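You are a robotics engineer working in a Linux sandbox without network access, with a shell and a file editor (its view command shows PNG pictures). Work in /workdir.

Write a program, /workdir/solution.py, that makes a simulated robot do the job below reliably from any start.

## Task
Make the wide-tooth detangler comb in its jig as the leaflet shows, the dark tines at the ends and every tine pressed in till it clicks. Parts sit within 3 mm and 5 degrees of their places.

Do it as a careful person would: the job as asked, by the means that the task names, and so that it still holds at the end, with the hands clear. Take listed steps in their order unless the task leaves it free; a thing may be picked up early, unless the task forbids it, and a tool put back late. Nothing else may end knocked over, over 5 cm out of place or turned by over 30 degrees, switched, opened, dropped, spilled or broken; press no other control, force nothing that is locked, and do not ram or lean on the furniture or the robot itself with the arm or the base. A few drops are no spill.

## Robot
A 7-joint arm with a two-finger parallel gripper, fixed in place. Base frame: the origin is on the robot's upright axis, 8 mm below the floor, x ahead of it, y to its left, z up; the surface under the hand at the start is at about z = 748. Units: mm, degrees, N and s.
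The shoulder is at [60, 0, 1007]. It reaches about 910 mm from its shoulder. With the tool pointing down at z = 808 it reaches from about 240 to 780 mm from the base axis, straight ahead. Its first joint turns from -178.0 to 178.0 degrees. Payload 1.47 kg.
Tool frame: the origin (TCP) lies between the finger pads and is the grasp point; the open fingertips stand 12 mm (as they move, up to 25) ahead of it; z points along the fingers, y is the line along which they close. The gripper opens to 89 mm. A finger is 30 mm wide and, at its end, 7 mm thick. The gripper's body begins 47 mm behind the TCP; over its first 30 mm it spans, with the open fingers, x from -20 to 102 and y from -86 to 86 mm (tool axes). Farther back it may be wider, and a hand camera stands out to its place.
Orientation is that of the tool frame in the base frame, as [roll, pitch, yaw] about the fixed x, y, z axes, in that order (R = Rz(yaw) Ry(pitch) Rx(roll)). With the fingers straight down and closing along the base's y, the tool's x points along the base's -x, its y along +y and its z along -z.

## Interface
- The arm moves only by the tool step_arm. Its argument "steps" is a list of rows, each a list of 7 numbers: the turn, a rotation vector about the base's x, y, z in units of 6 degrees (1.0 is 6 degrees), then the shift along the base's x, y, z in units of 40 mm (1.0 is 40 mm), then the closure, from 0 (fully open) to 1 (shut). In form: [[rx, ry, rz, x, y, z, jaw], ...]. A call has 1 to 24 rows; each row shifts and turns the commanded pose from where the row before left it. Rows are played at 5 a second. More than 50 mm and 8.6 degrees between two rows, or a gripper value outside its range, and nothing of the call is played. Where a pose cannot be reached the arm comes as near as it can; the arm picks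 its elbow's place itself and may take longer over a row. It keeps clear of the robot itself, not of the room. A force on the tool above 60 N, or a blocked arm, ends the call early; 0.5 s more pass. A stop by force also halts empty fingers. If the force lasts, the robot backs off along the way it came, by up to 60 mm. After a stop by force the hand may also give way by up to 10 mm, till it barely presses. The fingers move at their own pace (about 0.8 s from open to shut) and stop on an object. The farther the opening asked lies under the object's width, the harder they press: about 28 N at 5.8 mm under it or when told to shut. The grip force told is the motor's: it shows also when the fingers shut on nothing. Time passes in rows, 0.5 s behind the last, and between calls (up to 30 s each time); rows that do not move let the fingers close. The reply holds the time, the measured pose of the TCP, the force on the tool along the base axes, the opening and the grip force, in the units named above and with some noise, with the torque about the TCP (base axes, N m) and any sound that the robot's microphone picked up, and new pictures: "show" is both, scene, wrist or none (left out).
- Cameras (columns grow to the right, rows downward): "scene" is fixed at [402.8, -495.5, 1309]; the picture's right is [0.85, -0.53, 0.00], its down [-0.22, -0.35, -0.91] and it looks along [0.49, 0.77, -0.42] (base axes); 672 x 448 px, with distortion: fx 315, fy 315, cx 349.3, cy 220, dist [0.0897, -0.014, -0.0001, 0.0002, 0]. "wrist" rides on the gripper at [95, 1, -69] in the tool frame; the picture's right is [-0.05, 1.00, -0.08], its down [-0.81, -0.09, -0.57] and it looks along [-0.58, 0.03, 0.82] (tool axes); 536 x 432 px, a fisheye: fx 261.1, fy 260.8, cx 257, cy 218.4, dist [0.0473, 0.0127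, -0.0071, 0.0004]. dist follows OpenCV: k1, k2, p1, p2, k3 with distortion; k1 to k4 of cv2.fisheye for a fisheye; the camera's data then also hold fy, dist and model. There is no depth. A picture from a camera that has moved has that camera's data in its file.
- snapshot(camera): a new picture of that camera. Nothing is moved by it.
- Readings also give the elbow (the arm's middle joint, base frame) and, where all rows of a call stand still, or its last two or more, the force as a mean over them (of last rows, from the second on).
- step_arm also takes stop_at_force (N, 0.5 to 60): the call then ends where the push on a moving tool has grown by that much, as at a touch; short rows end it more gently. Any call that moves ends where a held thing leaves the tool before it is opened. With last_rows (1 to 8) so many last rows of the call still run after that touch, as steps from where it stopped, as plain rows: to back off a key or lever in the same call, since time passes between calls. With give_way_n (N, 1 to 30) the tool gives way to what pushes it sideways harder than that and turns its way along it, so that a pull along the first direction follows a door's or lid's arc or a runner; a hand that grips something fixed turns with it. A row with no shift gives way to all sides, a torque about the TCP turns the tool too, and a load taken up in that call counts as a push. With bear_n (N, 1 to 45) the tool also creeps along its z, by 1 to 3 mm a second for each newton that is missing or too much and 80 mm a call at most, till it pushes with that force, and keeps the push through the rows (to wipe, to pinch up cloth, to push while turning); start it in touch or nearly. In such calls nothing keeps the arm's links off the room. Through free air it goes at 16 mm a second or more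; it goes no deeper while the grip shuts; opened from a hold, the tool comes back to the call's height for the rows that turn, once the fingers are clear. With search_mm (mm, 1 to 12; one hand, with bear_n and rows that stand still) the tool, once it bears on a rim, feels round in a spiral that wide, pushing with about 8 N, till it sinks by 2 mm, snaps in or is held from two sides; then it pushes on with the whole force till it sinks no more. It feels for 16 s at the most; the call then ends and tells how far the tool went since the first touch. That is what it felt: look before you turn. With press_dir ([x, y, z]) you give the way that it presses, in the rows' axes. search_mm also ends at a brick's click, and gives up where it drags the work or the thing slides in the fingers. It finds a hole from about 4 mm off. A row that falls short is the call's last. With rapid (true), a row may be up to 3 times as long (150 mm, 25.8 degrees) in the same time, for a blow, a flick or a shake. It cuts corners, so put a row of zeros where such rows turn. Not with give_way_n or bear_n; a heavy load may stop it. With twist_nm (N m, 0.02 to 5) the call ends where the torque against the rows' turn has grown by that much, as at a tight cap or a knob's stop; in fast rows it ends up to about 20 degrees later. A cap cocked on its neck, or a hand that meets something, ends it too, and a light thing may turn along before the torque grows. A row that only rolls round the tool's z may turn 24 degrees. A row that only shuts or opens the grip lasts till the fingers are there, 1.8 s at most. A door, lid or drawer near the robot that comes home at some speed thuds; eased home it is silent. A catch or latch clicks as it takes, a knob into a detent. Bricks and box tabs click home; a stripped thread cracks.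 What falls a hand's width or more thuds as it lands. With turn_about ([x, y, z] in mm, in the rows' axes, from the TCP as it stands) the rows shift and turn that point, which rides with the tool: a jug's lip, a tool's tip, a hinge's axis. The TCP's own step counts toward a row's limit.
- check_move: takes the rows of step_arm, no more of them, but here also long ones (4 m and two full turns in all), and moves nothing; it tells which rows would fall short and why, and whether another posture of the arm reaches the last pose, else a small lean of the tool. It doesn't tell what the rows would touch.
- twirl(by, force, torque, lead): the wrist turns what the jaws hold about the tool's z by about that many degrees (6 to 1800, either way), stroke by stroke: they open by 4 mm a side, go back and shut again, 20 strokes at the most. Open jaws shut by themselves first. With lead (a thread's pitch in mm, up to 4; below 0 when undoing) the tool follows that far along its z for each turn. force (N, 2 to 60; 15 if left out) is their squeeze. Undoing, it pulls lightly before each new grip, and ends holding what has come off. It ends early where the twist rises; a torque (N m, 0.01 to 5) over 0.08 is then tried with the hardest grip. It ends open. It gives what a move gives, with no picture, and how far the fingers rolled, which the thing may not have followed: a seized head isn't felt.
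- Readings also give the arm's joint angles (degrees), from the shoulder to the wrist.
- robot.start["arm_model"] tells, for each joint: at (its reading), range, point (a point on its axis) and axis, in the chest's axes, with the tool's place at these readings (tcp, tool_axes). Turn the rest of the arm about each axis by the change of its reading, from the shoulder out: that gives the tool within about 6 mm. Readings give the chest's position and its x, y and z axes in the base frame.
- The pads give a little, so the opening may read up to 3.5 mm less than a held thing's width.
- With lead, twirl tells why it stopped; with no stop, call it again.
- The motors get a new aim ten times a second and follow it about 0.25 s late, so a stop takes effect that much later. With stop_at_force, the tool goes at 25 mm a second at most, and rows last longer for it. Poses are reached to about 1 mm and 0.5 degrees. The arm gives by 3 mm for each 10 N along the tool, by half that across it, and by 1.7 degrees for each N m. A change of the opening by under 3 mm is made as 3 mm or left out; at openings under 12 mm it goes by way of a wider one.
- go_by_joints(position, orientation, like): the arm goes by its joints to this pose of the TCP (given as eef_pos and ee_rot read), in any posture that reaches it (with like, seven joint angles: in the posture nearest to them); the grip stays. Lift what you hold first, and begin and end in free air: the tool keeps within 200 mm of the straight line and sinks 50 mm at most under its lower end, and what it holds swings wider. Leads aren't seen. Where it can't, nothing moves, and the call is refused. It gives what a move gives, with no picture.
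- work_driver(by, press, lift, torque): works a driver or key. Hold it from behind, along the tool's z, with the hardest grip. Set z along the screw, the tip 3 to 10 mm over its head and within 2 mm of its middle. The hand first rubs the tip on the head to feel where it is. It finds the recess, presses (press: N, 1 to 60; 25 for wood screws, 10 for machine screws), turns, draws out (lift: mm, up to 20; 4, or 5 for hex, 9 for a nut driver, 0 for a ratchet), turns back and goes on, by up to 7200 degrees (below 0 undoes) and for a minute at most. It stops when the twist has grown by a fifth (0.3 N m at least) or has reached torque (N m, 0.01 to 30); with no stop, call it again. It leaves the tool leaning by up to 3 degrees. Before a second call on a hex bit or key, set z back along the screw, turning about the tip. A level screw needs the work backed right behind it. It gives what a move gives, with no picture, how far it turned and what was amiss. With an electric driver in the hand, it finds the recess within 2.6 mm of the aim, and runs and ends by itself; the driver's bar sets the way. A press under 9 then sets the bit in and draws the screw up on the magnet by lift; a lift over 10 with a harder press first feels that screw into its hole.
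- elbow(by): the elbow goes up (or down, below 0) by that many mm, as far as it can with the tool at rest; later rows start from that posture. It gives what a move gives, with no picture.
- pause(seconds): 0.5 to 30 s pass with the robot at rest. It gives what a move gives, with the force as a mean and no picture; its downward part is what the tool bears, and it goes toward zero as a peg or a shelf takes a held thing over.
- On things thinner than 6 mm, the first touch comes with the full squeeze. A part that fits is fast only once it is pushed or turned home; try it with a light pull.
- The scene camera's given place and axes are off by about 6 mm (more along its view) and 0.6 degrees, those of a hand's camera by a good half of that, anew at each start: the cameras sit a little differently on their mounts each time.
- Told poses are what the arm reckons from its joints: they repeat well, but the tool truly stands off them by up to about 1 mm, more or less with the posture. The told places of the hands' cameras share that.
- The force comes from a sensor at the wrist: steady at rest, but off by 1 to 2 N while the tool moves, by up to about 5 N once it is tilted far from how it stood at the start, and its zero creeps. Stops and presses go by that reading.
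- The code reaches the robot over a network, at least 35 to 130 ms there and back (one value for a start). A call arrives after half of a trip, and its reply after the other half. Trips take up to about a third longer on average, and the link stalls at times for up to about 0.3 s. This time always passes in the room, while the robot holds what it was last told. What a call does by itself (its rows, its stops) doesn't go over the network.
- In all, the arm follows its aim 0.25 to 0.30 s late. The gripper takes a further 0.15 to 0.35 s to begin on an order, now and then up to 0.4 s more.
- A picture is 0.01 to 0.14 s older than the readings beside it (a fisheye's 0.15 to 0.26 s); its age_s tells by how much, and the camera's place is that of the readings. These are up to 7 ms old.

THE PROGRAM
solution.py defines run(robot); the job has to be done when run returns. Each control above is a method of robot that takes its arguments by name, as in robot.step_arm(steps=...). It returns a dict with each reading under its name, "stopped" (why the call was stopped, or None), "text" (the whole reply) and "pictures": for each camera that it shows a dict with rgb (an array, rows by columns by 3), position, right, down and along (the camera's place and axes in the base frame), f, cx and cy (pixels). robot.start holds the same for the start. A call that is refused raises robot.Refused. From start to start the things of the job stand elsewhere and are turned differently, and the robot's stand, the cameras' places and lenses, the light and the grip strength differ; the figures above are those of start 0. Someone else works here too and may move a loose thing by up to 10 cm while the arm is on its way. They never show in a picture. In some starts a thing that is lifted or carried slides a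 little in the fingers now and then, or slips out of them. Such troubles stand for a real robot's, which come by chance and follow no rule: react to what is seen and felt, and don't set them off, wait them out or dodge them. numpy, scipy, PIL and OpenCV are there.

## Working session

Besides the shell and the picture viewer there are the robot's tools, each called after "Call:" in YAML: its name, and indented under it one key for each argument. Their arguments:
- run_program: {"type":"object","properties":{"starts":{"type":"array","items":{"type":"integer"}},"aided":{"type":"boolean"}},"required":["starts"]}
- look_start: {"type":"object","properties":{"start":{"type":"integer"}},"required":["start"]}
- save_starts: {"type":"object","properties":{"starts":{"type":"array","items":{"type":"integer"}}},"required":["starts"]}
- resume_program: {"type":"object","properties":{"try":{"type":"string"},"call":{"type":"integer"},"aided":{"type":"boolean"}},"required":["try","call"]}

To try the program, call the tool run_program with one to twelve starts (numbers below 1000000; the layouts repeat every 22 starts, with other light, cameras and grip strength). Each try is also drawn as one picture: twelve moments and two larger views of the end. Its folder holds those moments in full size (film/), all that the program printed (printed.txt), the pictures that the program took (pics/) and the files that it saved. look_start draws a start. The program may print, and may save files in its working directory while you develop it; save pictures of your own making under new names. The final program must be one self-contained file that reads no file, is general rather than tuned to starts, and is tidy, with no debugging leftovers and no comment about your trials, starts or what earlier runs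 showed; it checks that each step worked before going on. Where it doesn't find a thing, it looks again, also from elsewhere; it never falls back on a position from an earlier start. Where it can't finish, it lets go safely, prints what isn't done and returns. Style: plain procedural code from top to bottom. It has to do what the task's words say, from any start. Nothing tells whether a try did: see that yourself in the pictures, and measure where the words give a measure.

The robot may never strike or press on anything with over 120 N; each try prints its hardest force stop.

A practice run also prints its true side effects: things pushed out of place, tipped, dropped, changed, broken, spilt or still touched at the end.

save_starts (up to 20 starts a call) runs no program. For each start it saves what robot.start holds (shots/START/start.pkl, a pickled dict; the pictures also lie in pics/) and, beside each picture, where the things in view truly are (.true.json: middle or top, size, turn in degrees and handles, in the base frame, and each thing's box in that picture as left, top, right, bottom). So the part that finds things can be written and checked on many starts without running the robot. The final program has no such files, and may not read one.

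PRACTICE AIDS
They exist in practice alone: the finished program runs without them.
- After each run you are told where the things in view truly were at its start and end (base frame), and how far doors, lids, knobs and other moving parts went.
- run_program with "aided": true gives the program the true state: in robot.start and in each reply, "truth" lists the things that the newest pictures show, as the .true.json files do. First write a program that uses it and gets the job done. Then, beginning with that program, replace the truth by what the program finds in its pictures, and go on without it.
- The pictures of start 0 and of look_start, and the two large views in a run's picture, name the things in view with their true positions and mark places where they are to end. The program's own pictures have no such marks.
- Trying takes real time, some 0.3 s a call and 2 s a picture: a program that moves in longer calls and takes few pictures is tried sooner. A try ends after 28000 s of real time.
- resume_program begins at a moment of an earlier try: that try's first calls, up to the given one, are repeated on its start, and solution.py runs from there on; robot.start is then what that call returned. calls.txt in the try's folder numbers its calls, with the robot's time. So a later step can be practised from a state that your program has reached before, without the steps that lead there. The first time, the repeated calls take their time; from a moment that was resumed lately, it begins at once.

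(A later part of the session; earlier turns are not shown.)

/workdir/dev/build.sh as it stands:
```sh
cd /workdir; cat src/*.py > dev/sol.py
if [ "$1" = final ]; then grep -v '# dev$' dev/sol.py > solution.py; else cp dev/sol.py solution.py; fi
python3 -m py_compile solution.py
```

```bash
cd /workdir && sh dev/build.sh && wc -l src/*.py && cat src/00_head.py src/05_dev.py src/10_camera.py src/40_motion.py
```

```text
   64 src/00_head.py
   17 src/05_dev.py
  119 src/10_camera.py
   41 src/20_find.py
  112 src/22_marks.py
  108 src/24_parts.py
   23 src/26_held.py
  105 src/27_loose.py
  235 src/40_motion.py
  145 src/50_plan.py
   56 src/60_survey.py
  122 src/70_spine.py
   93 src/75_strays.py
  141 src/80_tines.py
   14 src/90_run.py
 1395 total
"""Assembles the wide-tooth detangler comb: the spine into its jig, then eight tines from tip to handle."""
from itertools import product
from types import SimpleNamespace

import cv2
import numpy as np
from scipy.optimize import least_squares, minimize
from scipy.spatial.transform import Rotation

UP = np.array([0.0, 0.0, 1.0])

# The robot (mm, degrees).
SHOULDER = np.array([60.0, 0.0, 1007.0])
WRIST_BACK, WRIST_SIDE = 247.0, 76.0    # the wrist's centre from the TCP: along the tool, and across it
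ARM_SPAN = 638.0                        # shoulder to wrist, a little short of full stretch
FINGERTIP = 24.6                        # ahead of the TCP when the jaws are nearly shut
FULL_GAP = 89.0
CAMERA = np.array([90.0, 0.0, -66.0])   # roughly, in the tool frame
VIEW_RAY = np.array([-0.375, 0.0, 0.927])
VIEW_LIMIT = 56.0
ZOOM = 3                                # outlines are drawn this much finer than pixels
TABLE_GUESS = 742.0
LOOKOUT_HEIGHT = 1090.0                 # over the leaflets and all that stands about

# The fixture and the parts at size 1; the true size is measured. "Along" points from the middle
# of the jig to its TINES end, "front" to the side with the lettering; heights are over the table.
JIG_SCREW = np.array([117.7, 17.27, 6.6])
RACK_ALONG, RACK_SCREW, RACK_SCREW_HEIGHT = 200.0, 82.2, 14.55
SCREW_RADIUS = 3.3
JIG_FLOOR = 6.7
RACK_TOP = 14.35
RACK_BLOCK = np.array([15, 90, RACK_TOP])
RACK_SLOTS = (-60.0, -20.0, 20.0, 60.0)
HOLES = 88.0 - 14.34 * np.arange(8)     # along the spine from its middle, in the leaflet's order
HOLE_KINDS = ["dark"] + ["light"] * 6 + ["dark"]
HOLE_RADIUS = 3.4
SPINE_LENGTH, SPINE_WIDTH, SPINE_HEIGHT = 201.0, 15.2, 20.1
TINE_LENGTH = {"light": 57.4, "dark": 61.3}
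TINE_WIDTH = {"light": 8.7, "dark": 10.3}
PEG_LENGTH, PEG_RADIUS = 8.6, 2.3
LEAFLET_WIDTH, LEAFLET_LEAN = 410.0, 35.0

# Blocks on the jig's middle line: middle along it, half length, half width, top.
JIG_BLOCKS = np.array([[0, 124, 24, JIG_FLOOR], [41.5, 55.5, 15, 11.2], [-72, 21, 13, 11.2],
                       [106.5, 4.5, 13, 15.2], [-106.5, 4.5, 13, 15.2]])
SPINE_BLOCKS = np.array([[38, 62.5, 7.6, 26.8], [-62, 38.5, 5, 28.5]])

# A tine is held near the fingers' far edge, so that they pass the tine before it.
TINE_GRIP = np.array([-8.5, 0.0, FINGERTIP])
TINE_FREE = 18.0                        # how much of it stands out below the fingertips
FLAT_TILT = -52.0                       # as flat as the hand can lie over the table
TOUCH = 1.8                             # N
PROBES = ((0, 0), (-2.5, 0), (1.3, 2.2), (1.3, -2.2), (-1.8, -2.6), (-1.8, 2.6), (3.2, 0), (-5, 0))
SPINE_GRIP = 8.0                        # along the spine from its middle, near its centre of mass


class Trouble(Exception):
    """The job can't go on."""


class Mishap(Exception):
    """A step didn't work, say a part slipped out or wasn't there; it takes a new look and another go."""


import pickle  # dev
np.set_printoptions(precision=2, suppress=True, linewidth=220, legacy="1.25")  # dev
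DEV = SimpleNamespace(log=None, pics=0, calls=-1)  # dev
def note(*a):  # dev
    DEV.log = DEV.log or open("log.txt", "w")  # dev
    print("[%d]" % DEV.calls, *[round(float(x), 2) if isinstance(x, (float, np.floating)) else x for x in a], file=DEV.log, flush=True)  # dev
def dev_reply(job, r):  # dev
    DEV.calls += 1  # dev
    odd = [l for l in r["text"].split("\n") if not l.startswith(("time", "eef_pos", "ee_rot", "force", "torque", "finger_", "joint", "elbow", "chest", "mean force", "heard: snap", "stops so far")) and "as much as was asked" not in l]  # dev
    if odd: note("ODD", r["time"], odd, r["joint angles"], r["finger_gap"])  # dev
def dev_pic(job):  # dev
    p = picture_of(job.reply, "wrist", job.mount); p["truth"] = job.reply.get("truth")  # dev
    pickle.dump((p, {k: v for k, v in vars(job).items() if k not in ("robot", "reply")}), open("p%03d.pkl" % DEV.calls, "wb"))  # dev
def dev_true(job, point, name="tine"):  # dev
    T = [t for t in job.reply.get("truth") or [] if name in t["name"]]  # dev
    t = min(T, key=lambda t: np.linalg.norm(t["centre"] - point), default=None)  # dev
    return t and ("true", (t["centre"] - point) @ turn(UP * heading_of(job.tool)), t["tilt"], t["yaw"])  # dev
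# ---------------------------------------------------------------- geometry and cameras

def unit(angle):
    """Level unit vector at an angle in degrees."""
    return np.array([np.cos(np.radians(angle)), np.sin(np.radians(angle)), 0.0])


def angle_of(vector):
    return np.degrees(np.arctan2(vector[1], vector[0]))


def axis_of(pose):
    """Unit vector along a part given as (x, y, z, angle, slope)."""
    return unit(pose[3]) * np.cos(np.radians(pose[4])) + UP * np.sin(np.radians(pose[4]))


def wrap(angle):
    return (angle + 180.0) % 360.0 - 180.0


def turn(rotvec):
    return Rotation.from_rotvec(rotvec, degrees=True).as_matrix()


def rotvec_of(matrix):
    return Rotation.from_matrix(matrix).as_rotvec(degrees=True)


def camera_pose(pic, mount):
    """Place and axes of a picture's camera; mount is the hand camera's mounting error."""
    axes = np.array([pic["right"], pic["down"], pic["along"]]).T
    if not pic["on_hand"]:
        return np.array(pic["position"]), axes
    return pic["position"] + axes @ mount[:3], axes @ turn(mount[3:])


def to_pixels(pic, local):
    """Pixels of points given in the camera's axes, and their angles off its axis."""
    k = pic["dist"]
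    across = np.hypot(local[..., 0], local[..., 1]) + 1e-9
    angle = np.arctan2(across, local[..., 2])
    if pic["model"] == "fisheye":
        t = np.minimum(angle, 1.6)
        radius = t * (1 + k[0] * t**2 + k[1] * t**4 + k[2] * t**6 + k[3] * t**8)
    else:
        t = np.tan(np.minimum(angle, 1.1))
        radius = t * (1 + k[0] * t**2 + k[1] * t**4 + k[4] * t**6)
    column = pic["cx"] + pic["f"] * radius * local[..., 0] / across
    row = pic["cy"] + pic["fy"] * radius * local[..., 1] / across
    return np.stack([column, row], -1), np.degrees(angle)


def project(pic, mount, points):
    origin, axes = camera_pose(pic, mount)
    return to_pixels(pic, (points - origin) @ axes)[0]


def box_points(x_range, y_range, z_range, spacing=6.0):
    ticks = [np.linspace(a, b, int(abs(b - a) / spacing) + 2) for a, b in (x_range, y_range, z_range)]
    return np.stack(np.meshgrid(*ticks), -1).reshape(-1, 3)


def fingertip(gap):
    """How far ahead of the TCP the fingers end; they swing on an arc as they open."""
    return FINGERTIP - 56.6 + np.sqrt(57**2 - (max(gap, 30) / 2 - 8.5)**2)


def clear_pixels(pic, mount):
    """Mask of the pixels that show the room rather than the gripper or the lens's rim."""
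    mask = np.ones(pic["rgb"].shape[:2], np.uint8)
    if pic["on_hand"]:
        half, tip = pic["gap"] / 2, fingertip(pic["gap"])
        parts = [box_points((-30, 38), (-54, 54), (-80, -53))]
        for side in (-1, 1):
            pad = box_points((-15, 15), (half, half + 8), (tip - 36, tip))
            knuckle = box_points((-17, 17), (half + 1, half + 19), (tip - 52, tip - 28))
            link = box_points((-17, 17), (14, half + 44), (-70, tip - 66))
            parts += [part * [1, side, 1] for part in (np.vstack([pad, knuckle]), np.vstack([knuckle, link]))]
        for part in parts:
            outline = project(pic, mount, pic["tcp"] + part @ pic["tool"].T)
            cv2.fillConvexPoly(mask, cv2.convexHull(outline.round().astype(np.int32)), 0)
    return mask


def sample(pic, mount, points):
    """Colours at a 2-D array of points, and which of those points the picture shows."""
    origin, axes = camera_pose(pic, mount)
    pixels, angle = to_pixels(pic, (points - origin) @ axes)
    pixels = pixels.astype(np.float32)
    colours = cv2.remap(pic["rgb"].astype(np.float32), pixels, None, cv2.INTER_CUBIC)
    shown = cv2.remap(pic["clear"], pixels, None, cv2.INTER_NEAREST) > 0
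    return np.clip(colours, 0, 255), shown & (angle < VIEW_LIMIT)


def tints(pic, mount, points):
    """Like sample, but as logarithms of the colours' ratios to that of the table."""
    colours, shown = sample(pic, mount, points)
    return np.log((colours / pic["ground"] + 0.04) / 1.04), shown


def level_grid(centre, half, step, angle=0.0):
    """Square grid of points on a level plane; its columns run along the angle."""
    ticks = np.arange(-round(half / step), round(half / step) + 1) * step
    return centre + ticks[None, :, None] * unit(angle) + ticks[:, None, None] * unit(angle + 90)


def picture_of(reply, camera, mount):
    pic = dict(reply["pictures"][camera], on_hand=camera == "wrist", gap=reply["finger_gap"])
    pic["tcp"], pic["tool"] = pose_of(reply)
    pic["clear"] = clear_pixels(pic, mount)
    rows, columns = pic["clear"].shape
    pic["ground"] = np.median(pic["rgb"][rows // 10:rows // 2, columns // 5:-columns // 5], axis=(0, 1))
    return pic


def pose_of(reply):
    return np.array(reply["eef_pos"], float), Rotation.from_euler("xyz", reply["ee_rot"], degrees=True).as_matrix()


# ---------------------------------------------------------------- moving the arm

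def tool_axes(heading, tilt=0.0, lean=0.0):
    """Tool pointing down with its camera looking toward the heading.

    Tilt swings the fingertips forward (the camera sinks), lean swings them to the left.
    """
    return turn(UP * heading) @ turn([lean, 0, 0]) @ turn([0, -tilt, 0]) @ np.diag([-1.0, 1.0, -1.0])


def heading_of(tool):
    return angle_of(tool[:, 1]) - 90.0


def azimuth_of(point):
    return angle_of(point - SHOULDER)


def stretch(tcp, tool):
    """Distance from the shoulder to the wrist that a pose asks for."""
    offset = (SHOULDER - tcp) @ tool
    return np.hypot(offset[2] + WRIST_BACK, np.hypot(offset[0], offset[1]) - WRIST_SIDE)


def within_reach(tcp, tool, span=ARM_SPAN):
    """The point, drawn toward the robot on its level as far as the arm needs."""
    for _ in range(200):
        if stretch(tcp, tool) <= span:
            break
        tcp = tcp - 2.0 * unit(azimuth_of(tcp))
    return tcp


def play(job, rows, **options):
    """Plays rows of (turn in degrees, shift in mm) at the present jaw setting."""
    steps = [[*map(float, np.asarray(spin) / 6), *map(float, np.asarray(shift) / 40), job.jaw] for spin, shift in rows]
    for first in range(0, len(steps), 24):
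        take_reading(job, job.robot.step_arm(steps=steps[first:first + 24], **options))
        if job.reply["stopped"] or "stopped in row" in job.reply["text"] or "out of reach" in job.reply["text"]:
            return False
    return True


def take_reading(job, reply):
    job.reply = reply
    job.tcp, job.tool = pose_of(reply)
    job.force = np.array(reply.get("mean force", reply["force"]))
    job.sounds += str(reply.get("heard", ""))
    dev_reply(job, reply)  # dev
    if job.holding:
        job.last_seen = job.tcp
        if reply["finger_gap"] < 0.45 * job.holding or "left the tool" in reply["text"]:
            job.holding = 0.0
            raise Mishap("the part slipped out of the fingers")


def rest(job, rows=2, **options):
    play(job, [(np.zeros(3), np.zeros(3))] * rows, **options)


def set_gap(job, gap):
    job.jaw, job.holding = float(np.clip(1 - gap / FULL_GAP, 0, 1)), 0.0
    rest(job)


def grip_part(job, width):
    """Shuts the fingers and makes sure that they hold something of this width."""
    gap = job.reply["finger_gap"]
    set_gap(job, 0)
    note("gap", job.reply["finger_gap"], width, job.force, job.reply["finger_force"])  # dev
    job.last_seen = job.tcp
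    if not 0.85 * width < job.reply["finger_gap"] < 1.12 * width:
        set_gap(job, gap)
        raise Mishap("the fingers didn't get the part")
    job.holding = job.reply["finger_gap"]


def path_poses(job, start, tcp, tool, pace):
    """The way to a pose: a straight line kept within reach, the wrist rolling the way that it has room for."""
    heading = heading_of(job.tool)
    roll = job.reply["joint angles"][6] + wrap(azimuth_of(tcp) - azimuth_of(start))
    swing = wrap(heading_of(tool) - heading)
    if abs(swing) > 15:
        swing = roll - wrap(roll - swing)
    upright = turn(-UP * heading) @ job.tool
    tipping = rotvec_of(turn(-UP * (heading + swing)) @ tool @ upright.T)
    count = int(max(np.linalg.norm(tcp - start) / pace, np.hypot(np.linalg.norm(tipping), swing) / 7.5)) + 1
    inmost = min(330.0, *(np.linalg.norm((end - SHOULDER)[:2]) for end in (start, tcp)))
    span = max(ARM_SPAN, stretch(start, job.tool), stretch(tcp, tool)) + 1
    poses = [(start, job.tool)]
    for share in np.arange(1, count + 1) / count:
        axes = turn(UP * (heading + swing * share)) @ turn(tipping * share) @ upright
        point = start + (tcp - start) * share
        point = point + unit(azimuth_of(point)) * max(0.0, inmost - np.linalg.norm((point - SHOULDER)[:2]))
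        poses.append((within_reach(point, axes, span), axes))
    return poses


def move(job, tcp, tool=None, pace=35.0, **options):
    """Moves to a pose at pace mm a row; False if the move ended early."""
    poses = path_poses(job, job.tcp, tcp, job.tool if tool is None else tool, pace)
    return play(job, [(rotvec_of(b[1] @ a[1].T), b[0] - a[0]) for a, b in zip(poses, poses[1:])], **options)


def approach(job, tcp, tool):
    """Brings the open fingers down to a grip from above, ready to stop at a touch."""
    if not move(job, tcp + 10 * UP, tool, pace=5, stop_at_force=6):
        job.last_seen = tcp
        raise Mishap("something was in the fingers' way")


def lower_onto(job, point, target, tool):
    """Brings a point that rides with the tool down to a target, correcting on the way for the play in the joints."""
    move(job, target + 10 * UP - tool @ point, tool, pace=15)
    for height in (6.0, 3.5, 1.5, 0.0):
        error = target + height * UP - job.tcp - job.tool @ point
        play(job, [(0.5 * rotvec_of(tool @ job.tool.T), error * [0.6, 0.6, 1.0])])


def press(job, point, target, deepest, hardest, yielding=False):
    """Presses a point that rides with the tool down on a target in small steps, then eases off.

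    It stops at a click, so many mm below the target, or at the force that hardest gives for the way made since
    the touch. Sideways it yields, or else keeps to the target and wiggles once the force is high.
    Returns the depth of the touch and that way.
    """
    rest(job)
    unloaded, aim, touch = job.force, job.tcp.copy(), None
    inward = -unit(azimuth_of(job.tcp))
    job.sounds = ""
    for count in range(45):
        push, off = job.force - unloaded, target - job.tcp - job.tool @ point
        note("   press", -off @ turn(UP * job.fixture[3]), push @ turn(UP * job.fixture[3]), job.reply["finger_gap"], job.sounds)  # dev
        if touch is None and push[2] > TOUCH:
            touch = off[2]
        way = 0.0 if touch is None else off[2] - touch
        if "snap" in job.sounds or off[2] > deepest or push[2] > hardest(way):
            break
        if touch is None:
            step = off * [0.5, 0.5, 0] - 1.5 * UP
        else:
            # The arm gives under load, and outward as it does; the aim leads it by as much.
            wiggle = 0.0 if yielding else np.clip((push[2] - 23) / 2, 0, 3)
            sideways = 0.2 * push if yielding else 0.8 * (off + wiggle * unit(45 * count))
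            step = (0.25 * inward - UP) * (0.7 if wiggle else 2.0)
            step[:2] += np.clip(sideways[:2], -0.8 - wiggle / 2, 0.8 + wiggle / 2)
        aim = aim + step if play(job, [(np.zeros(3), step)]) else job.tcp
    play(job, [(np.zeros(3), (job.tcp - aim) / 2)] * 2)
    note("   eased", job.force - unloaded, touch, way)  # dev
    return touch, way


def travel_height(job):
    """Height of the TCP at which a held tine passes over the comb."""
    return job.fixture[2] + 80 * job.size + 66


def rise(job, height=None):
    height = travel_height(job) if height is None else height
    if job.tcp[2] < height - 1.5:
        move(job, within_reach(np.array([*job.tcp[:2], height]), job.tool), pace=20)


def travel(job, tcp, tool, height=None, pace=35.0):
    """Goes up to a safe height, across and down to a pose."""
    height = travel_height(job) if height is None else height
    rise(job, height)
    over = within_reach(np.array([*tcp[:2], max(height, tcp[2])]), tool)
    if not move(job, over, tool, pace) and not move(job, over, tool, pace):
        rise(job, LOOKOUT_HEIGHT)
        straighten_posture(job)
        if not move(job, over, tool, pace):
            raise Trouble("the arm can't get to " + str(np.round(over)))
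    if np.linalg.norm(over - tcp) > 3:
        move(job, tcp, tool, pace=20)


def clear_height(job, tcp, tool, load=None):
    """The least height from a pose's own up at which the hand, and a load of points in its frame, can go there."""
    hand = hand_points(job.reply["finger_gap"])
    for height in tcp[2] + np.arange(0.0, 200.0, 8.0):
        start = within_reach(np.array([*job.tcp[:2], max(height, job.tcp[2])]), job.tool)
        poses = path_poses(job, start, within_reach(np.array([*tcp[:2], height]), tool), tool, 12.0)
        if all(room(job, point + hand @ axes.T) > 7 and (load is None or room(job, point + load @ axes.T) > 3.5)
               for point, axes in poses):
            break
    return height


def carry(job, tcp, tool, load):
    """Takes a held part to a pose gently and low over the table, where a slip does it least harm."""
    height = clear_height(job, tcp, tool, load)
    note("carry", ((tcp - job.fixture[:3]) @ turn(UP * job.fixture[3])).round(), round(height - tcp[2]))  # dev
    travel(job, tcp, tool, height, pace=20.0)


def look(job):
    rest(job, show="wrist")
    dev_pic(job)  # dev
    return picture_of(job.reply, "wrist", job.mount)


def view_pose(target, heading, tilt, distance):
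    """A pose from which the hand camera has the target in the free part of its picture."""
    tool = tool_axes(heading, tilt)
    return within_reach(target - tool @ (CAMERA + distance * VIEW_RAY), tool, ARM_SPAN - 8), tool


def look_at(job, target, heading, tilt, distance):
    travel(job, *view_pose(target, heading, tilt, distance))
    return look(job)


def look_clear(job, target, heading, tilt, distance):
    """Like look_at, but from as much higher as keeps the hand off the leaflet."""
    tcp, tool = view_pose(target, heading, tilt, distance)
    tcp = tcp + unit(azimuth_of(tcp)) * max(0.0, 250 - np.linalg.norm((tcp - SHOULDER)[:2]))
    tcp[2] = max(tcp[2], travel_height(job))
    tcp[2] = clear_height(job, tcp, tool)
    travel(job, within_reach(tcp, tool), tool, tcp[2])
    return look(job)


def straighten_posture(job):
    """Brings the elbow over the line from the shoulder to the hand, where the joints have most room."""
    azimuth = azimuth_of(job.tcp)
    tool = tool_axes(azimuth + 90)
    position, orientation = within_reach(job.tcp, tool), Rotation.from_matrix(tool).as_euler("xyz", degrees=True)
    try:
        take_reading(job, job.robot.go_by_joints(position=position.tolist(), orientation=orientation.tolist(),
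                                                 like=[float(azimuth), 0, 0, 100, 0, 80, 90]))
    except job.robot.Refused as refusal:
        print("keeping the arm's posture:", refusal)
```

```bash
cd /workdir && cat src/50_plan.py src/60_survey.py src/70_spine.py
```

```text
# ---------------------------------------------------------------- choosing grips

def hand_points(gap):
    """Points that fill the hand and the wrist, in the tool frame."""
    half, tip = gap / 2, fingertip(gap)
    finger = np.vstack([box_points((-15, 15), (half - 3, half + 7), (tip - 28, tip), 5),
                        box_points((-17, 17), (half, half + 19), (tip - 50, tip - 28), 10)])
    return np.vstack([finger, finger * [1, -1, 1],
                      box_points((-17, 17), (-half - 44, half + 44), (-47, tip - 60), 13),
                      box_points((-38, 38), (-54, 54), (-90, -47), 20),
                      box_points((40, 110), (-24, 24), (-60, -47), 14),
                      box_points((-75, -38), (-30, 30), (-130, -75), 30),
                      box_points((-55, 55), (-55, 55), (-300, -130), 60)])


def room(job, points, spared=None, table=True):
    """How near in mm the points come to anything, except a thing standing at the spared point; below 0 within it."""
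    local = (points - job.fixture[:3]) @ turn(UP * job.fixture[3])
    along, half_along, half_front, top = job.blocks.T
    blocks = np.maximum(np.maximum(abs(local[:, :1] - along) - half_along, abs(local[:, 1:2]) - half_front),
                        local[:, 2:] - top)
    edge, angle = job.leaflet
    leaflet = np.maximum((points - edge) @ axis_of([0, 0, 0, angle + 90, LEAFLET_LEAN]),
                         abs((points - edge) @ unit(angle)) - 0.62 * LEAFLET_WIDTH)
    tops = np.vstack([job.standing, *[tine.foot + UP * TINE_LENGTH[tine.kind] * job.size
                                      for tine in job.racked + job.fitted]])
    if spared is not None:
        tops = tops[np.linalg.norm((tops - spared)[:, :2], axis=1) > 8]
    low = points[local[:, 2] < 125]
    offsets = low[:, None] - tops[np.linalg.norm(tops - points[local[:, 2].argmin()], axis=1) < 240]
    offsets[..., 2] = np.maximum(offsets[..., 2], 0)
    posts = np.linalg.norm(offsets, axis=-1).min(initial=40) - 5
    return min(blocks.min(), leaflet.min(), posts, local[:, 2].min() if table else np.inf)


def room_for_hand(job, tcp, tool, gap, **options):
    return room(job, tcp + hand_points(gap) @ tool.T, **options)


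def wrist_room(tcp, tool):
    """How many degrees of roll a pose leaves the wrist."""
    return abs(angle_of((SHOULDER - tcp) @ tool))


def awkwardness(job, tcp, tool, gap, spared):
    """Cost of a grip for the wrist's roll and for coming near other things."""
    return (2 * max(0.0, 25 - wrist_room(tcp, tool))
            + 4 * max(0.0, 12 - room_for_hand(job, tcp + 6 * UP, tool, gap, spared=spared)))


def standing_grip(job, tine):
    """The most upright grip of a standing tine that the arm reaches with room to lift; None if there is none."""
    grips = []
    for heading in job.fixture[3] + np.arange(-180.0, 180.0, 10.0):
        for tilt in np.arange(0.0, 30.0, 2.0):
            tool = tool_axes(heading, tilt)
            tcp = tine.foot + UP * (TINE_FREE + 0.3 * tilt) - tool @ TINE_GRIP
            if stretch(tcp + 40 * UP, tool) <= ARM_SPAN:
                cost = tilt + 0.12 * abs(heading - job.fixture[3]) + awkwardness(job, tcp, tool, 22, tine.foot)
                grips.append(SimpleNamespace(cost=cost, tcp=tcp, tool=tool, tilt=tilt))
                break
    return min(grips, key=lambda grip: grip.cost, default=None)


def flat_grip(job, tine):
    """The grip of a tine lying on the table from which the hand can stand it up; its ease is below 0 if it won't do."""
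    tool, width = tool_axes(angle_of(tine.axis), FLAT_TILT), TINE_WIDTH[tine.kind] * job.size
    corner = np.array([*(tine.foot + 29 * job.size * tine.axis)[:2], job.fixture[2] + 0.8])
    tcp = corner - tool @ [-15, 0, FINGERTIP]
    span, bend = stretch(tcp, tool), np.linalg.norm(((SHOULDER - tcp) @ tool)[:2])
    wrist = (tcp - WRIST_BACK * tool[:, 2] - job.fixture[:3]) @ turn(UP * job.fixture[3])
    ease = min((ARM_SPAN - 10 - span) / 3, (span - 370) / 3, (bend - 280) / 4, wrist_room(tcp, tool) - 35,
               wrist[1] + 40, 320 - abs(wrist[0]), 15 - 150 * abs(tine.axis[2]),
               10 * (job.fixture[2] + 8 - (tine.foot + 25 * tine.axis)[2]))
    if ease > 0:
        ease = min(ease, room_for_hand(job, tcp, tool, width + 12, table=False) - 6)
    return SimpleNamespace(ease=ease, tcp=tcp, tool=tool, gap=width + 12, width=width)


def loose_grip(job, tine):
    """The best grip from above, by its sides or its ends, of a tine that lies or leans anywhere; None if there is none.

    Grips much like one that has failed there count as worse.
    """
    length, width = TINE_LENGTH[tine.kind] * job.size, TINE_WIDTH[tine.kind] * job.size
    ways = [(about, station * job.size, width, width + slack, cost) for about in (0, 180)
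            for station, extra in ((14, 2), (22, 0), (31, 1)) for slack, cost in ((12, extra), (5, extra + 8))]
    if abs(tine.axis[2]) < 0.2:
        ways += [(about, length / 2, length, length + 12, 14) for about in (90, 270)]
    grips = []
    for (about, station, across, gap, cost), tilt, shift in product(ways, (0, 12, -12, 24, -24), (0, 8, -8, 12.5, -12.5)):
        tool = tool_axes(angle_of(tine.axis) + about, tilt)
        tcp = tine.foot + station * tine.axis - tool @ [shift, 0, fingertip(gap)]
        if tilt * shift < 0 or stretch(tcp + 30 * UP, tool) > ARM_SPAN + 6:
            continue
        hand = tcp + hand_points(gap) @ tool.T
        for depth in (6.0, 3.3, 2.0):
            beside = room(job, hand + (3 - depth) * UP)
            if beside > 0.5:
                spot = tcp - depth * UP
                failures = sum(np.linalg.norm(spot - place) < 6 and abs(tool[:, 1] @ side) > 0.9 for place, side in job.tried)
                total = (cost + 0.15 * abs(tilt) + 0.3 * abs(shift) + 30 / depth + 8 * max(0.0, 3.8 - beside)
                         + 2 * max(0.0, 25 - wrist_room(tcp, tool)) + 12 * failures)
                grips.append(SimpleNamespace(cost=total, tcp=spot, tool=tool, gap=gap, width=across))
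                grips[-1].what = about, station, round(gap), tilt, shift, depth, round(beside, 1)  # dev
    return min(grips, key=lambda grip: grip.cost, default=None)


def laying_pose(job, held):
    """Where to lay the held tine down in front of the jig so that it can be gripped flat."""
    tilt = min(np.arange(FLAT_TILT, 21.0, 2.0), key=lambda t: abs(tool_axes(0, t)[2] @ held.axis) + abs(t) / 500)
    middle = held.foot + held.axis * TINE_LENGTH[held.kind] * job.size / 2
    poses = []
    for along, front, angle in product((-60, 0, 60), (75, 110), range(0, 360, 10)):
        place = at(job.fixture, along, front, 4.5)
        tool = tool_axes(angle - angle_of(tool_axes(0, tilt) @ held.axis), tilt)
        tcp = place - tool @ middle
        ease = flat_grip(job, tine_at([*place, angle, 0], job.size, held.kind)).ease
        poses.append((min(ease, wrist_room(tcp, tool) - 25) - np.linalg.norm(tcp - job.tcp) / 100, tcp, tool))
    return max(poses, key=lambda pose: pose[0])[1:]


def spine_pose(job, spine, about, tilt, lean=0.0):
    """The pose that grips a spine; about is 0 with the camera over the handle, 180 with it over the holes."""
    tool = tool_axes(spine[3] + about, tilt, lean)
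    depth = SPINE_HEIGHT * job.size - 8.5 - 0.25 * abs(tilt) - 0.2 * abs(lean)
    return spine[:3] + SPINE_GRIP * axis_of(spine) - depth * UP - FINGERTIP * tool[:, 2], tool


def spine_grip(job, spine):
    """The handiest grip (about, tilt, lean) that serves both where the spine lies and in the jig."""
    grips = []
    for about in (0, 180):
        for tilt in np.arange(-20.0, 21.0, 4.0):
            for lean in np.arange(-16.0, 17.0, 4.0):
                poses = spine_pose(job, spine, about, tilt, lean), spine_pose(job, job.seat, about, tilt)
                if all(stretch(tcp + 40 * UP, tool) <= ARM_SPAN for tcp, tool in poses):
                    cost = abs(tilt) + 2 * abs(lean) + sum(awkwardness(job, *pose, 32, spine[:3]) for pose in poses)
                    grips.append((cost + about / 60, about, tilt, lean))
    if not grips:
        raise Trouble("the spine is out of reach")
    note("spine grip", min(grips))  # dev
    return min(grips)[1:]


# ---------------------------------------------------------------- the jig and the racks

def find_fixture(job):
    """Finds the fixture, looking from elsewhere if need be; returns it with the picture that shows its screws."""
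    pics = [picture_of(job.reply, camera, job.mount) for camera in ("scene", "wrist")]
    rise(job, LOOKOUT_HEIGHT)
    if abs(job.reply["joint angles"][2]) > 20:
        straighten_posture(job)
    for lookout in (None, 15, -25, -65, 50):
        if lookout is not None:
            point = np.array([*(SHOULDER + 400 * unit(lookout))[:2], LOOKOUT_HEIGHT])
            travel(job, point, tool_axes(lookout + 80, -10), LOOKOUT_HEIGHT)
            rest(job, show="both")
            pics = [picture_of(job.reply, camera, job.mount) for camera in ("wrist", "scene")]
        for middle, angle in (guess for pic in pics for guess in guess_fixture(pic, job.mount)):
            angle = azimuth_of(middle) + (angle - azimuth_of(middle)) % 180
            for swing, distance in ((0, 380), (50, 340)):
                travel(job, *view_pose(middle + 30 * unit(angle + 90), angle + swing, -12, distance), LOOKOUT_HEIGHT)
                close_up = look(job)
                fixture = match_screws(close_up, job.mount, middle, angle)
                if fixture is not None:
                    return fixture, close_up
    raise Trouble("the jig wasn't found")


def survey(job):
    """Measures the fixture and the camera's mounting from all sides, and sees which tine stands where."""
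    fixture, pic = find_fixture(job)
    pics = [pic]
    job.mount, job.fixture, errors = fit_fixture(pics, job.mount, fixture)
    job.size = job.fixture[4]
    azimuth = azimuth_of(job.fixture[:3])
    for swing, tilt, along, distance in ((40, -15, 0, 280), (45, 15, 150, 260), (100, 0, 150, 240), (160, -10, 0, 260),
                                         (280, -10, 60, 250), (220, 15, -130, 280), (100, 0, -190, 250)):
        pics.append(look_at(job, at(job.fixture, along, 0, 0), azimuth + swing, tilt, distance))
        job.mount, job.fixture, errors = fit_fixture(pics, job.mount, job.fixture)
    note("survey", job.mount, job.fixture, len(errors), np.median(errors))  # dev
    if len(errors) < 16 or np.median(errors) > 0.8:
        raise Trouble("the jig couldn't be measured")
    job.fixture = facing_lettering(pics, job.mount, job.fixture)
    job.size = job.fixture[4]
    job.seat = np.array([*at(job.fixture, 0, 0, (JIG_FLOOR + SPINE_HEIGHT) * job.size), job.fixture[3], 0.0])
    feet = np.array([at(job.fixture, end * RACK_ALONG, slot * job.size, (RACK_TOP - PEG_LENGTH) * job.size)
                     for end in (1, -1) for slot in RACK_SLOTS])
    tines = [SimpleNamespace(foot=foot, axis=UP, kind=tine_kind(pics, job.mount, job.size, foot)) for foot in feet]
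    job.racked = [tine for tine in tines if tine.kind]
    note("racked", [t.kind for t in tines])  # dev
    standing = standing_things(pics, job.mount, job.fixture)
    job.standing = standing[np.linalg.norm((standing[:, None] - feet)[..., :2], axis=-1).min(1) > 18]
    job.slots, job.last_seen = feet, job.seat[:3]
    racks = [[end * RACK_ALONG, *RACK_BLOCK * job.size] for end in (1, -1)]
    job.blocks = np.vstack([JIG_BLOCKS * job.size, racks])
    job.leaflet = leaflet_edge(pics, job.mount, job.fixture)
    return pics


# ---------------------------------------------------------------- the spine

def spine_in(job, pic):
    """The spine as this picture shows it, or None."""
    for middle, angle in guess_spines(pic, job.mount, job.fixture):
        top = on_level(pic, job.mount, middle, job.fixture[2] + SPINE_HEIGHT * job.size)
        spine = match_holes(pic, job.mount, job.size, top, angle)
        if spine is not None:
            return fit_spine([pic], job.mount, job.size, spine, np.array([5, 5, 3, 5, 0.3]))[0]
    return None


def find_spine(job, pics):
    """Looks closely wherever the pictures hint at the spine, then round about the fixture."""
    angle, tried = job.fixture[3], []
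    lookouts = ((0, 120), (-250, 120), (250, 120), (0, 280), (0, 0))
    wider = (look_at(job, at(job.fixture, along, front, 0), angle, -12, 400) for along, front in lookouts)
    for batch in (pics, wider):
        for pic in batch:
            for middle, _ in guess_spines(pic, job.mount, job.fixture):
                visits = sum(np.linalg.norm(middle - earlier) < 50 for earlier in tried)
                if visits < 2 and (middle - job.fixture[:3]) @ unit(angle + 90) > -150:
                    tried.append(middle)
                    spine = spine_in(job, look_near(job, middle, 60 * visits))
                    if spine is not None:
                        return spine
    raise Trouble("the spine wasn't found with its holes up")


def look_near(job, target, swing=0.0):
    """A picture of a place on the table from above, taken clear of the leaflet."""
    front = unit(job.fixture[3] + 90)
    target = target + front * max(0.0, -40 - (target - job.fixture[:3]) @ front)
    return look_at(job, target, job.fixture[3] - swing, -8, 270)


def take_spine(job, spine):
    """Grips the spine if it still lies there; returns the grip, or None."""
    about, tilt, lean = spine_grip(job, spine)
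    tcp, tool = spine_pose(job, spine, about, tilt, lean)
    set_gap(job, 50)
    travel(job, within_reach(tcp + 70 * UP, tool), tool)
    spine, seen = fit_spine([look(job)], job.mount, job.size, spine, np.array([2, 2, 0.5, 2, 0.1]))
    note("over spine", spine, seen, dev_true(job, spine[:3], "spine"))  # dev
    if seen < 4:
        return None
    set_gap(job, 32)
    tcp, tool = spine_pose(job, spine, about, tilt, lean)
    move(job, tcp + 25 * UP, tool, pace=15)
    if not move(job, tcp, tool, pace=5, stop_at_force=6):
        return None
    set_gap(job, 0)
    note("spine gap", job.reply["finger_gap"], SPINE_WIDTH * job.size)  # dev
    if not holds(job, SPINE_WIDTH):
        set_gap(job, 32)
        return None
    return SimpleNamespace(about=about, tilt=tilt)


def holds(job, width):
    return abs(job.reply["finger_gap"] - width * job.size) < 0.12 * width * job.size


def held_spine(job, grip):
    """Measures the spine in the hand by its holes; None if they aren't where the grip should have them."""
    tcp, tool = spine_pose(job, job.seat, grip.about, grip.tilt)
    pic = look(job)
    carry = job.tool @ tool.T
    axis = carry @ axis_of(job.seat)
    spine = np.array([*(job.tcp + carry @ (job.seat[:3] - tcp)), angle_of(axis), np.degrees(np.arcsin(axis[2]))])
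    first = spine  # dev
    for within in (6.0, 2.0):
        spine, seen = fit_spine([pic], job.mount, job.size, spine, np.array([2, 2, 1, 0.5, 1]), within=within)
    note("held spine", (spine - first)[:3] @ turn(UP * first[3]), (spine - first)[3:], seen, dev_true(job, spine[:3] - 9.2 * job.size * UP, "spine"))  # dev
    return spine if seen >= 3 else None


def seat_spine(job, grip):
    """Carries the held spine to the jig, lowers it between the rails and lets go."""
    tcp, tool = spine_pose(job, job.seat, grip.about, grip.tilt)
    travel(job, tcp + 25 * UP, tool, job.fixture[2] + 70 * job.size + 50)
    if not holds(job, SPINE_WIDTH):
        return
    spine = held_spine(job, grip)
    if spine is None:
        middle = (job.seat[:3] - tcp) @ tool
    else:
        middle = (spine[:3] - job.tcp) @ job.tool
        tool = turn(UP * wrap(job.seat[3] - spine[3])) @ turn(unit(spine[3] + 90) * spine[4]) @ job.tool
    for along, front in ((0, 0), (1, 0), (-1, 0), (0, 0.9), (0, -0.9)):
        target = job.seat[:3] + along * unit(job.seat[3]) + front * unit(job.seat[3] + 90)
        lower_onto(job, middle, target + 7 * UP, tool)
        move(job, job.tcp - 20 * UP, pace=1.5, stop_at_force=6)
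        proud = (job.tcp + job.tool @ middle - target)[2]
        note("spine down", proud, job.force)  # dev
        if proud < 2.2:
            break
    set_gap(job, 32)


def is_seated(job, spine):
    off = (spine[:3] - job.seat[:3]) @ turn(UP * job.seat[3])
    note("spine off", off, wrap(spine[3] - job.seat[3]), spine[4])  # dev
    return np.all(abs(off) < [2.2, 1.6, 2.2]) and abs(wrap(spine[3] - job.seat[3])) < 1.2


def place_spine(job, pics):
    for _ in range(8):
        spine = find_spine(job, pics)
        if is_seated(job, spine):
            job.spine = spine
            job.blocks = np.vstack([job.blocks, SPINE_BLOCKS * job.size])
            return
        grip = take_spine(job, spine)
        if grip is not None:
            seat_spine(job, grip)
        rise(job)
        set_gap(job, FULL_GAP)
        pics = [look(job)]
    raise Trouble("the spine wouldn't go into the jig")
```

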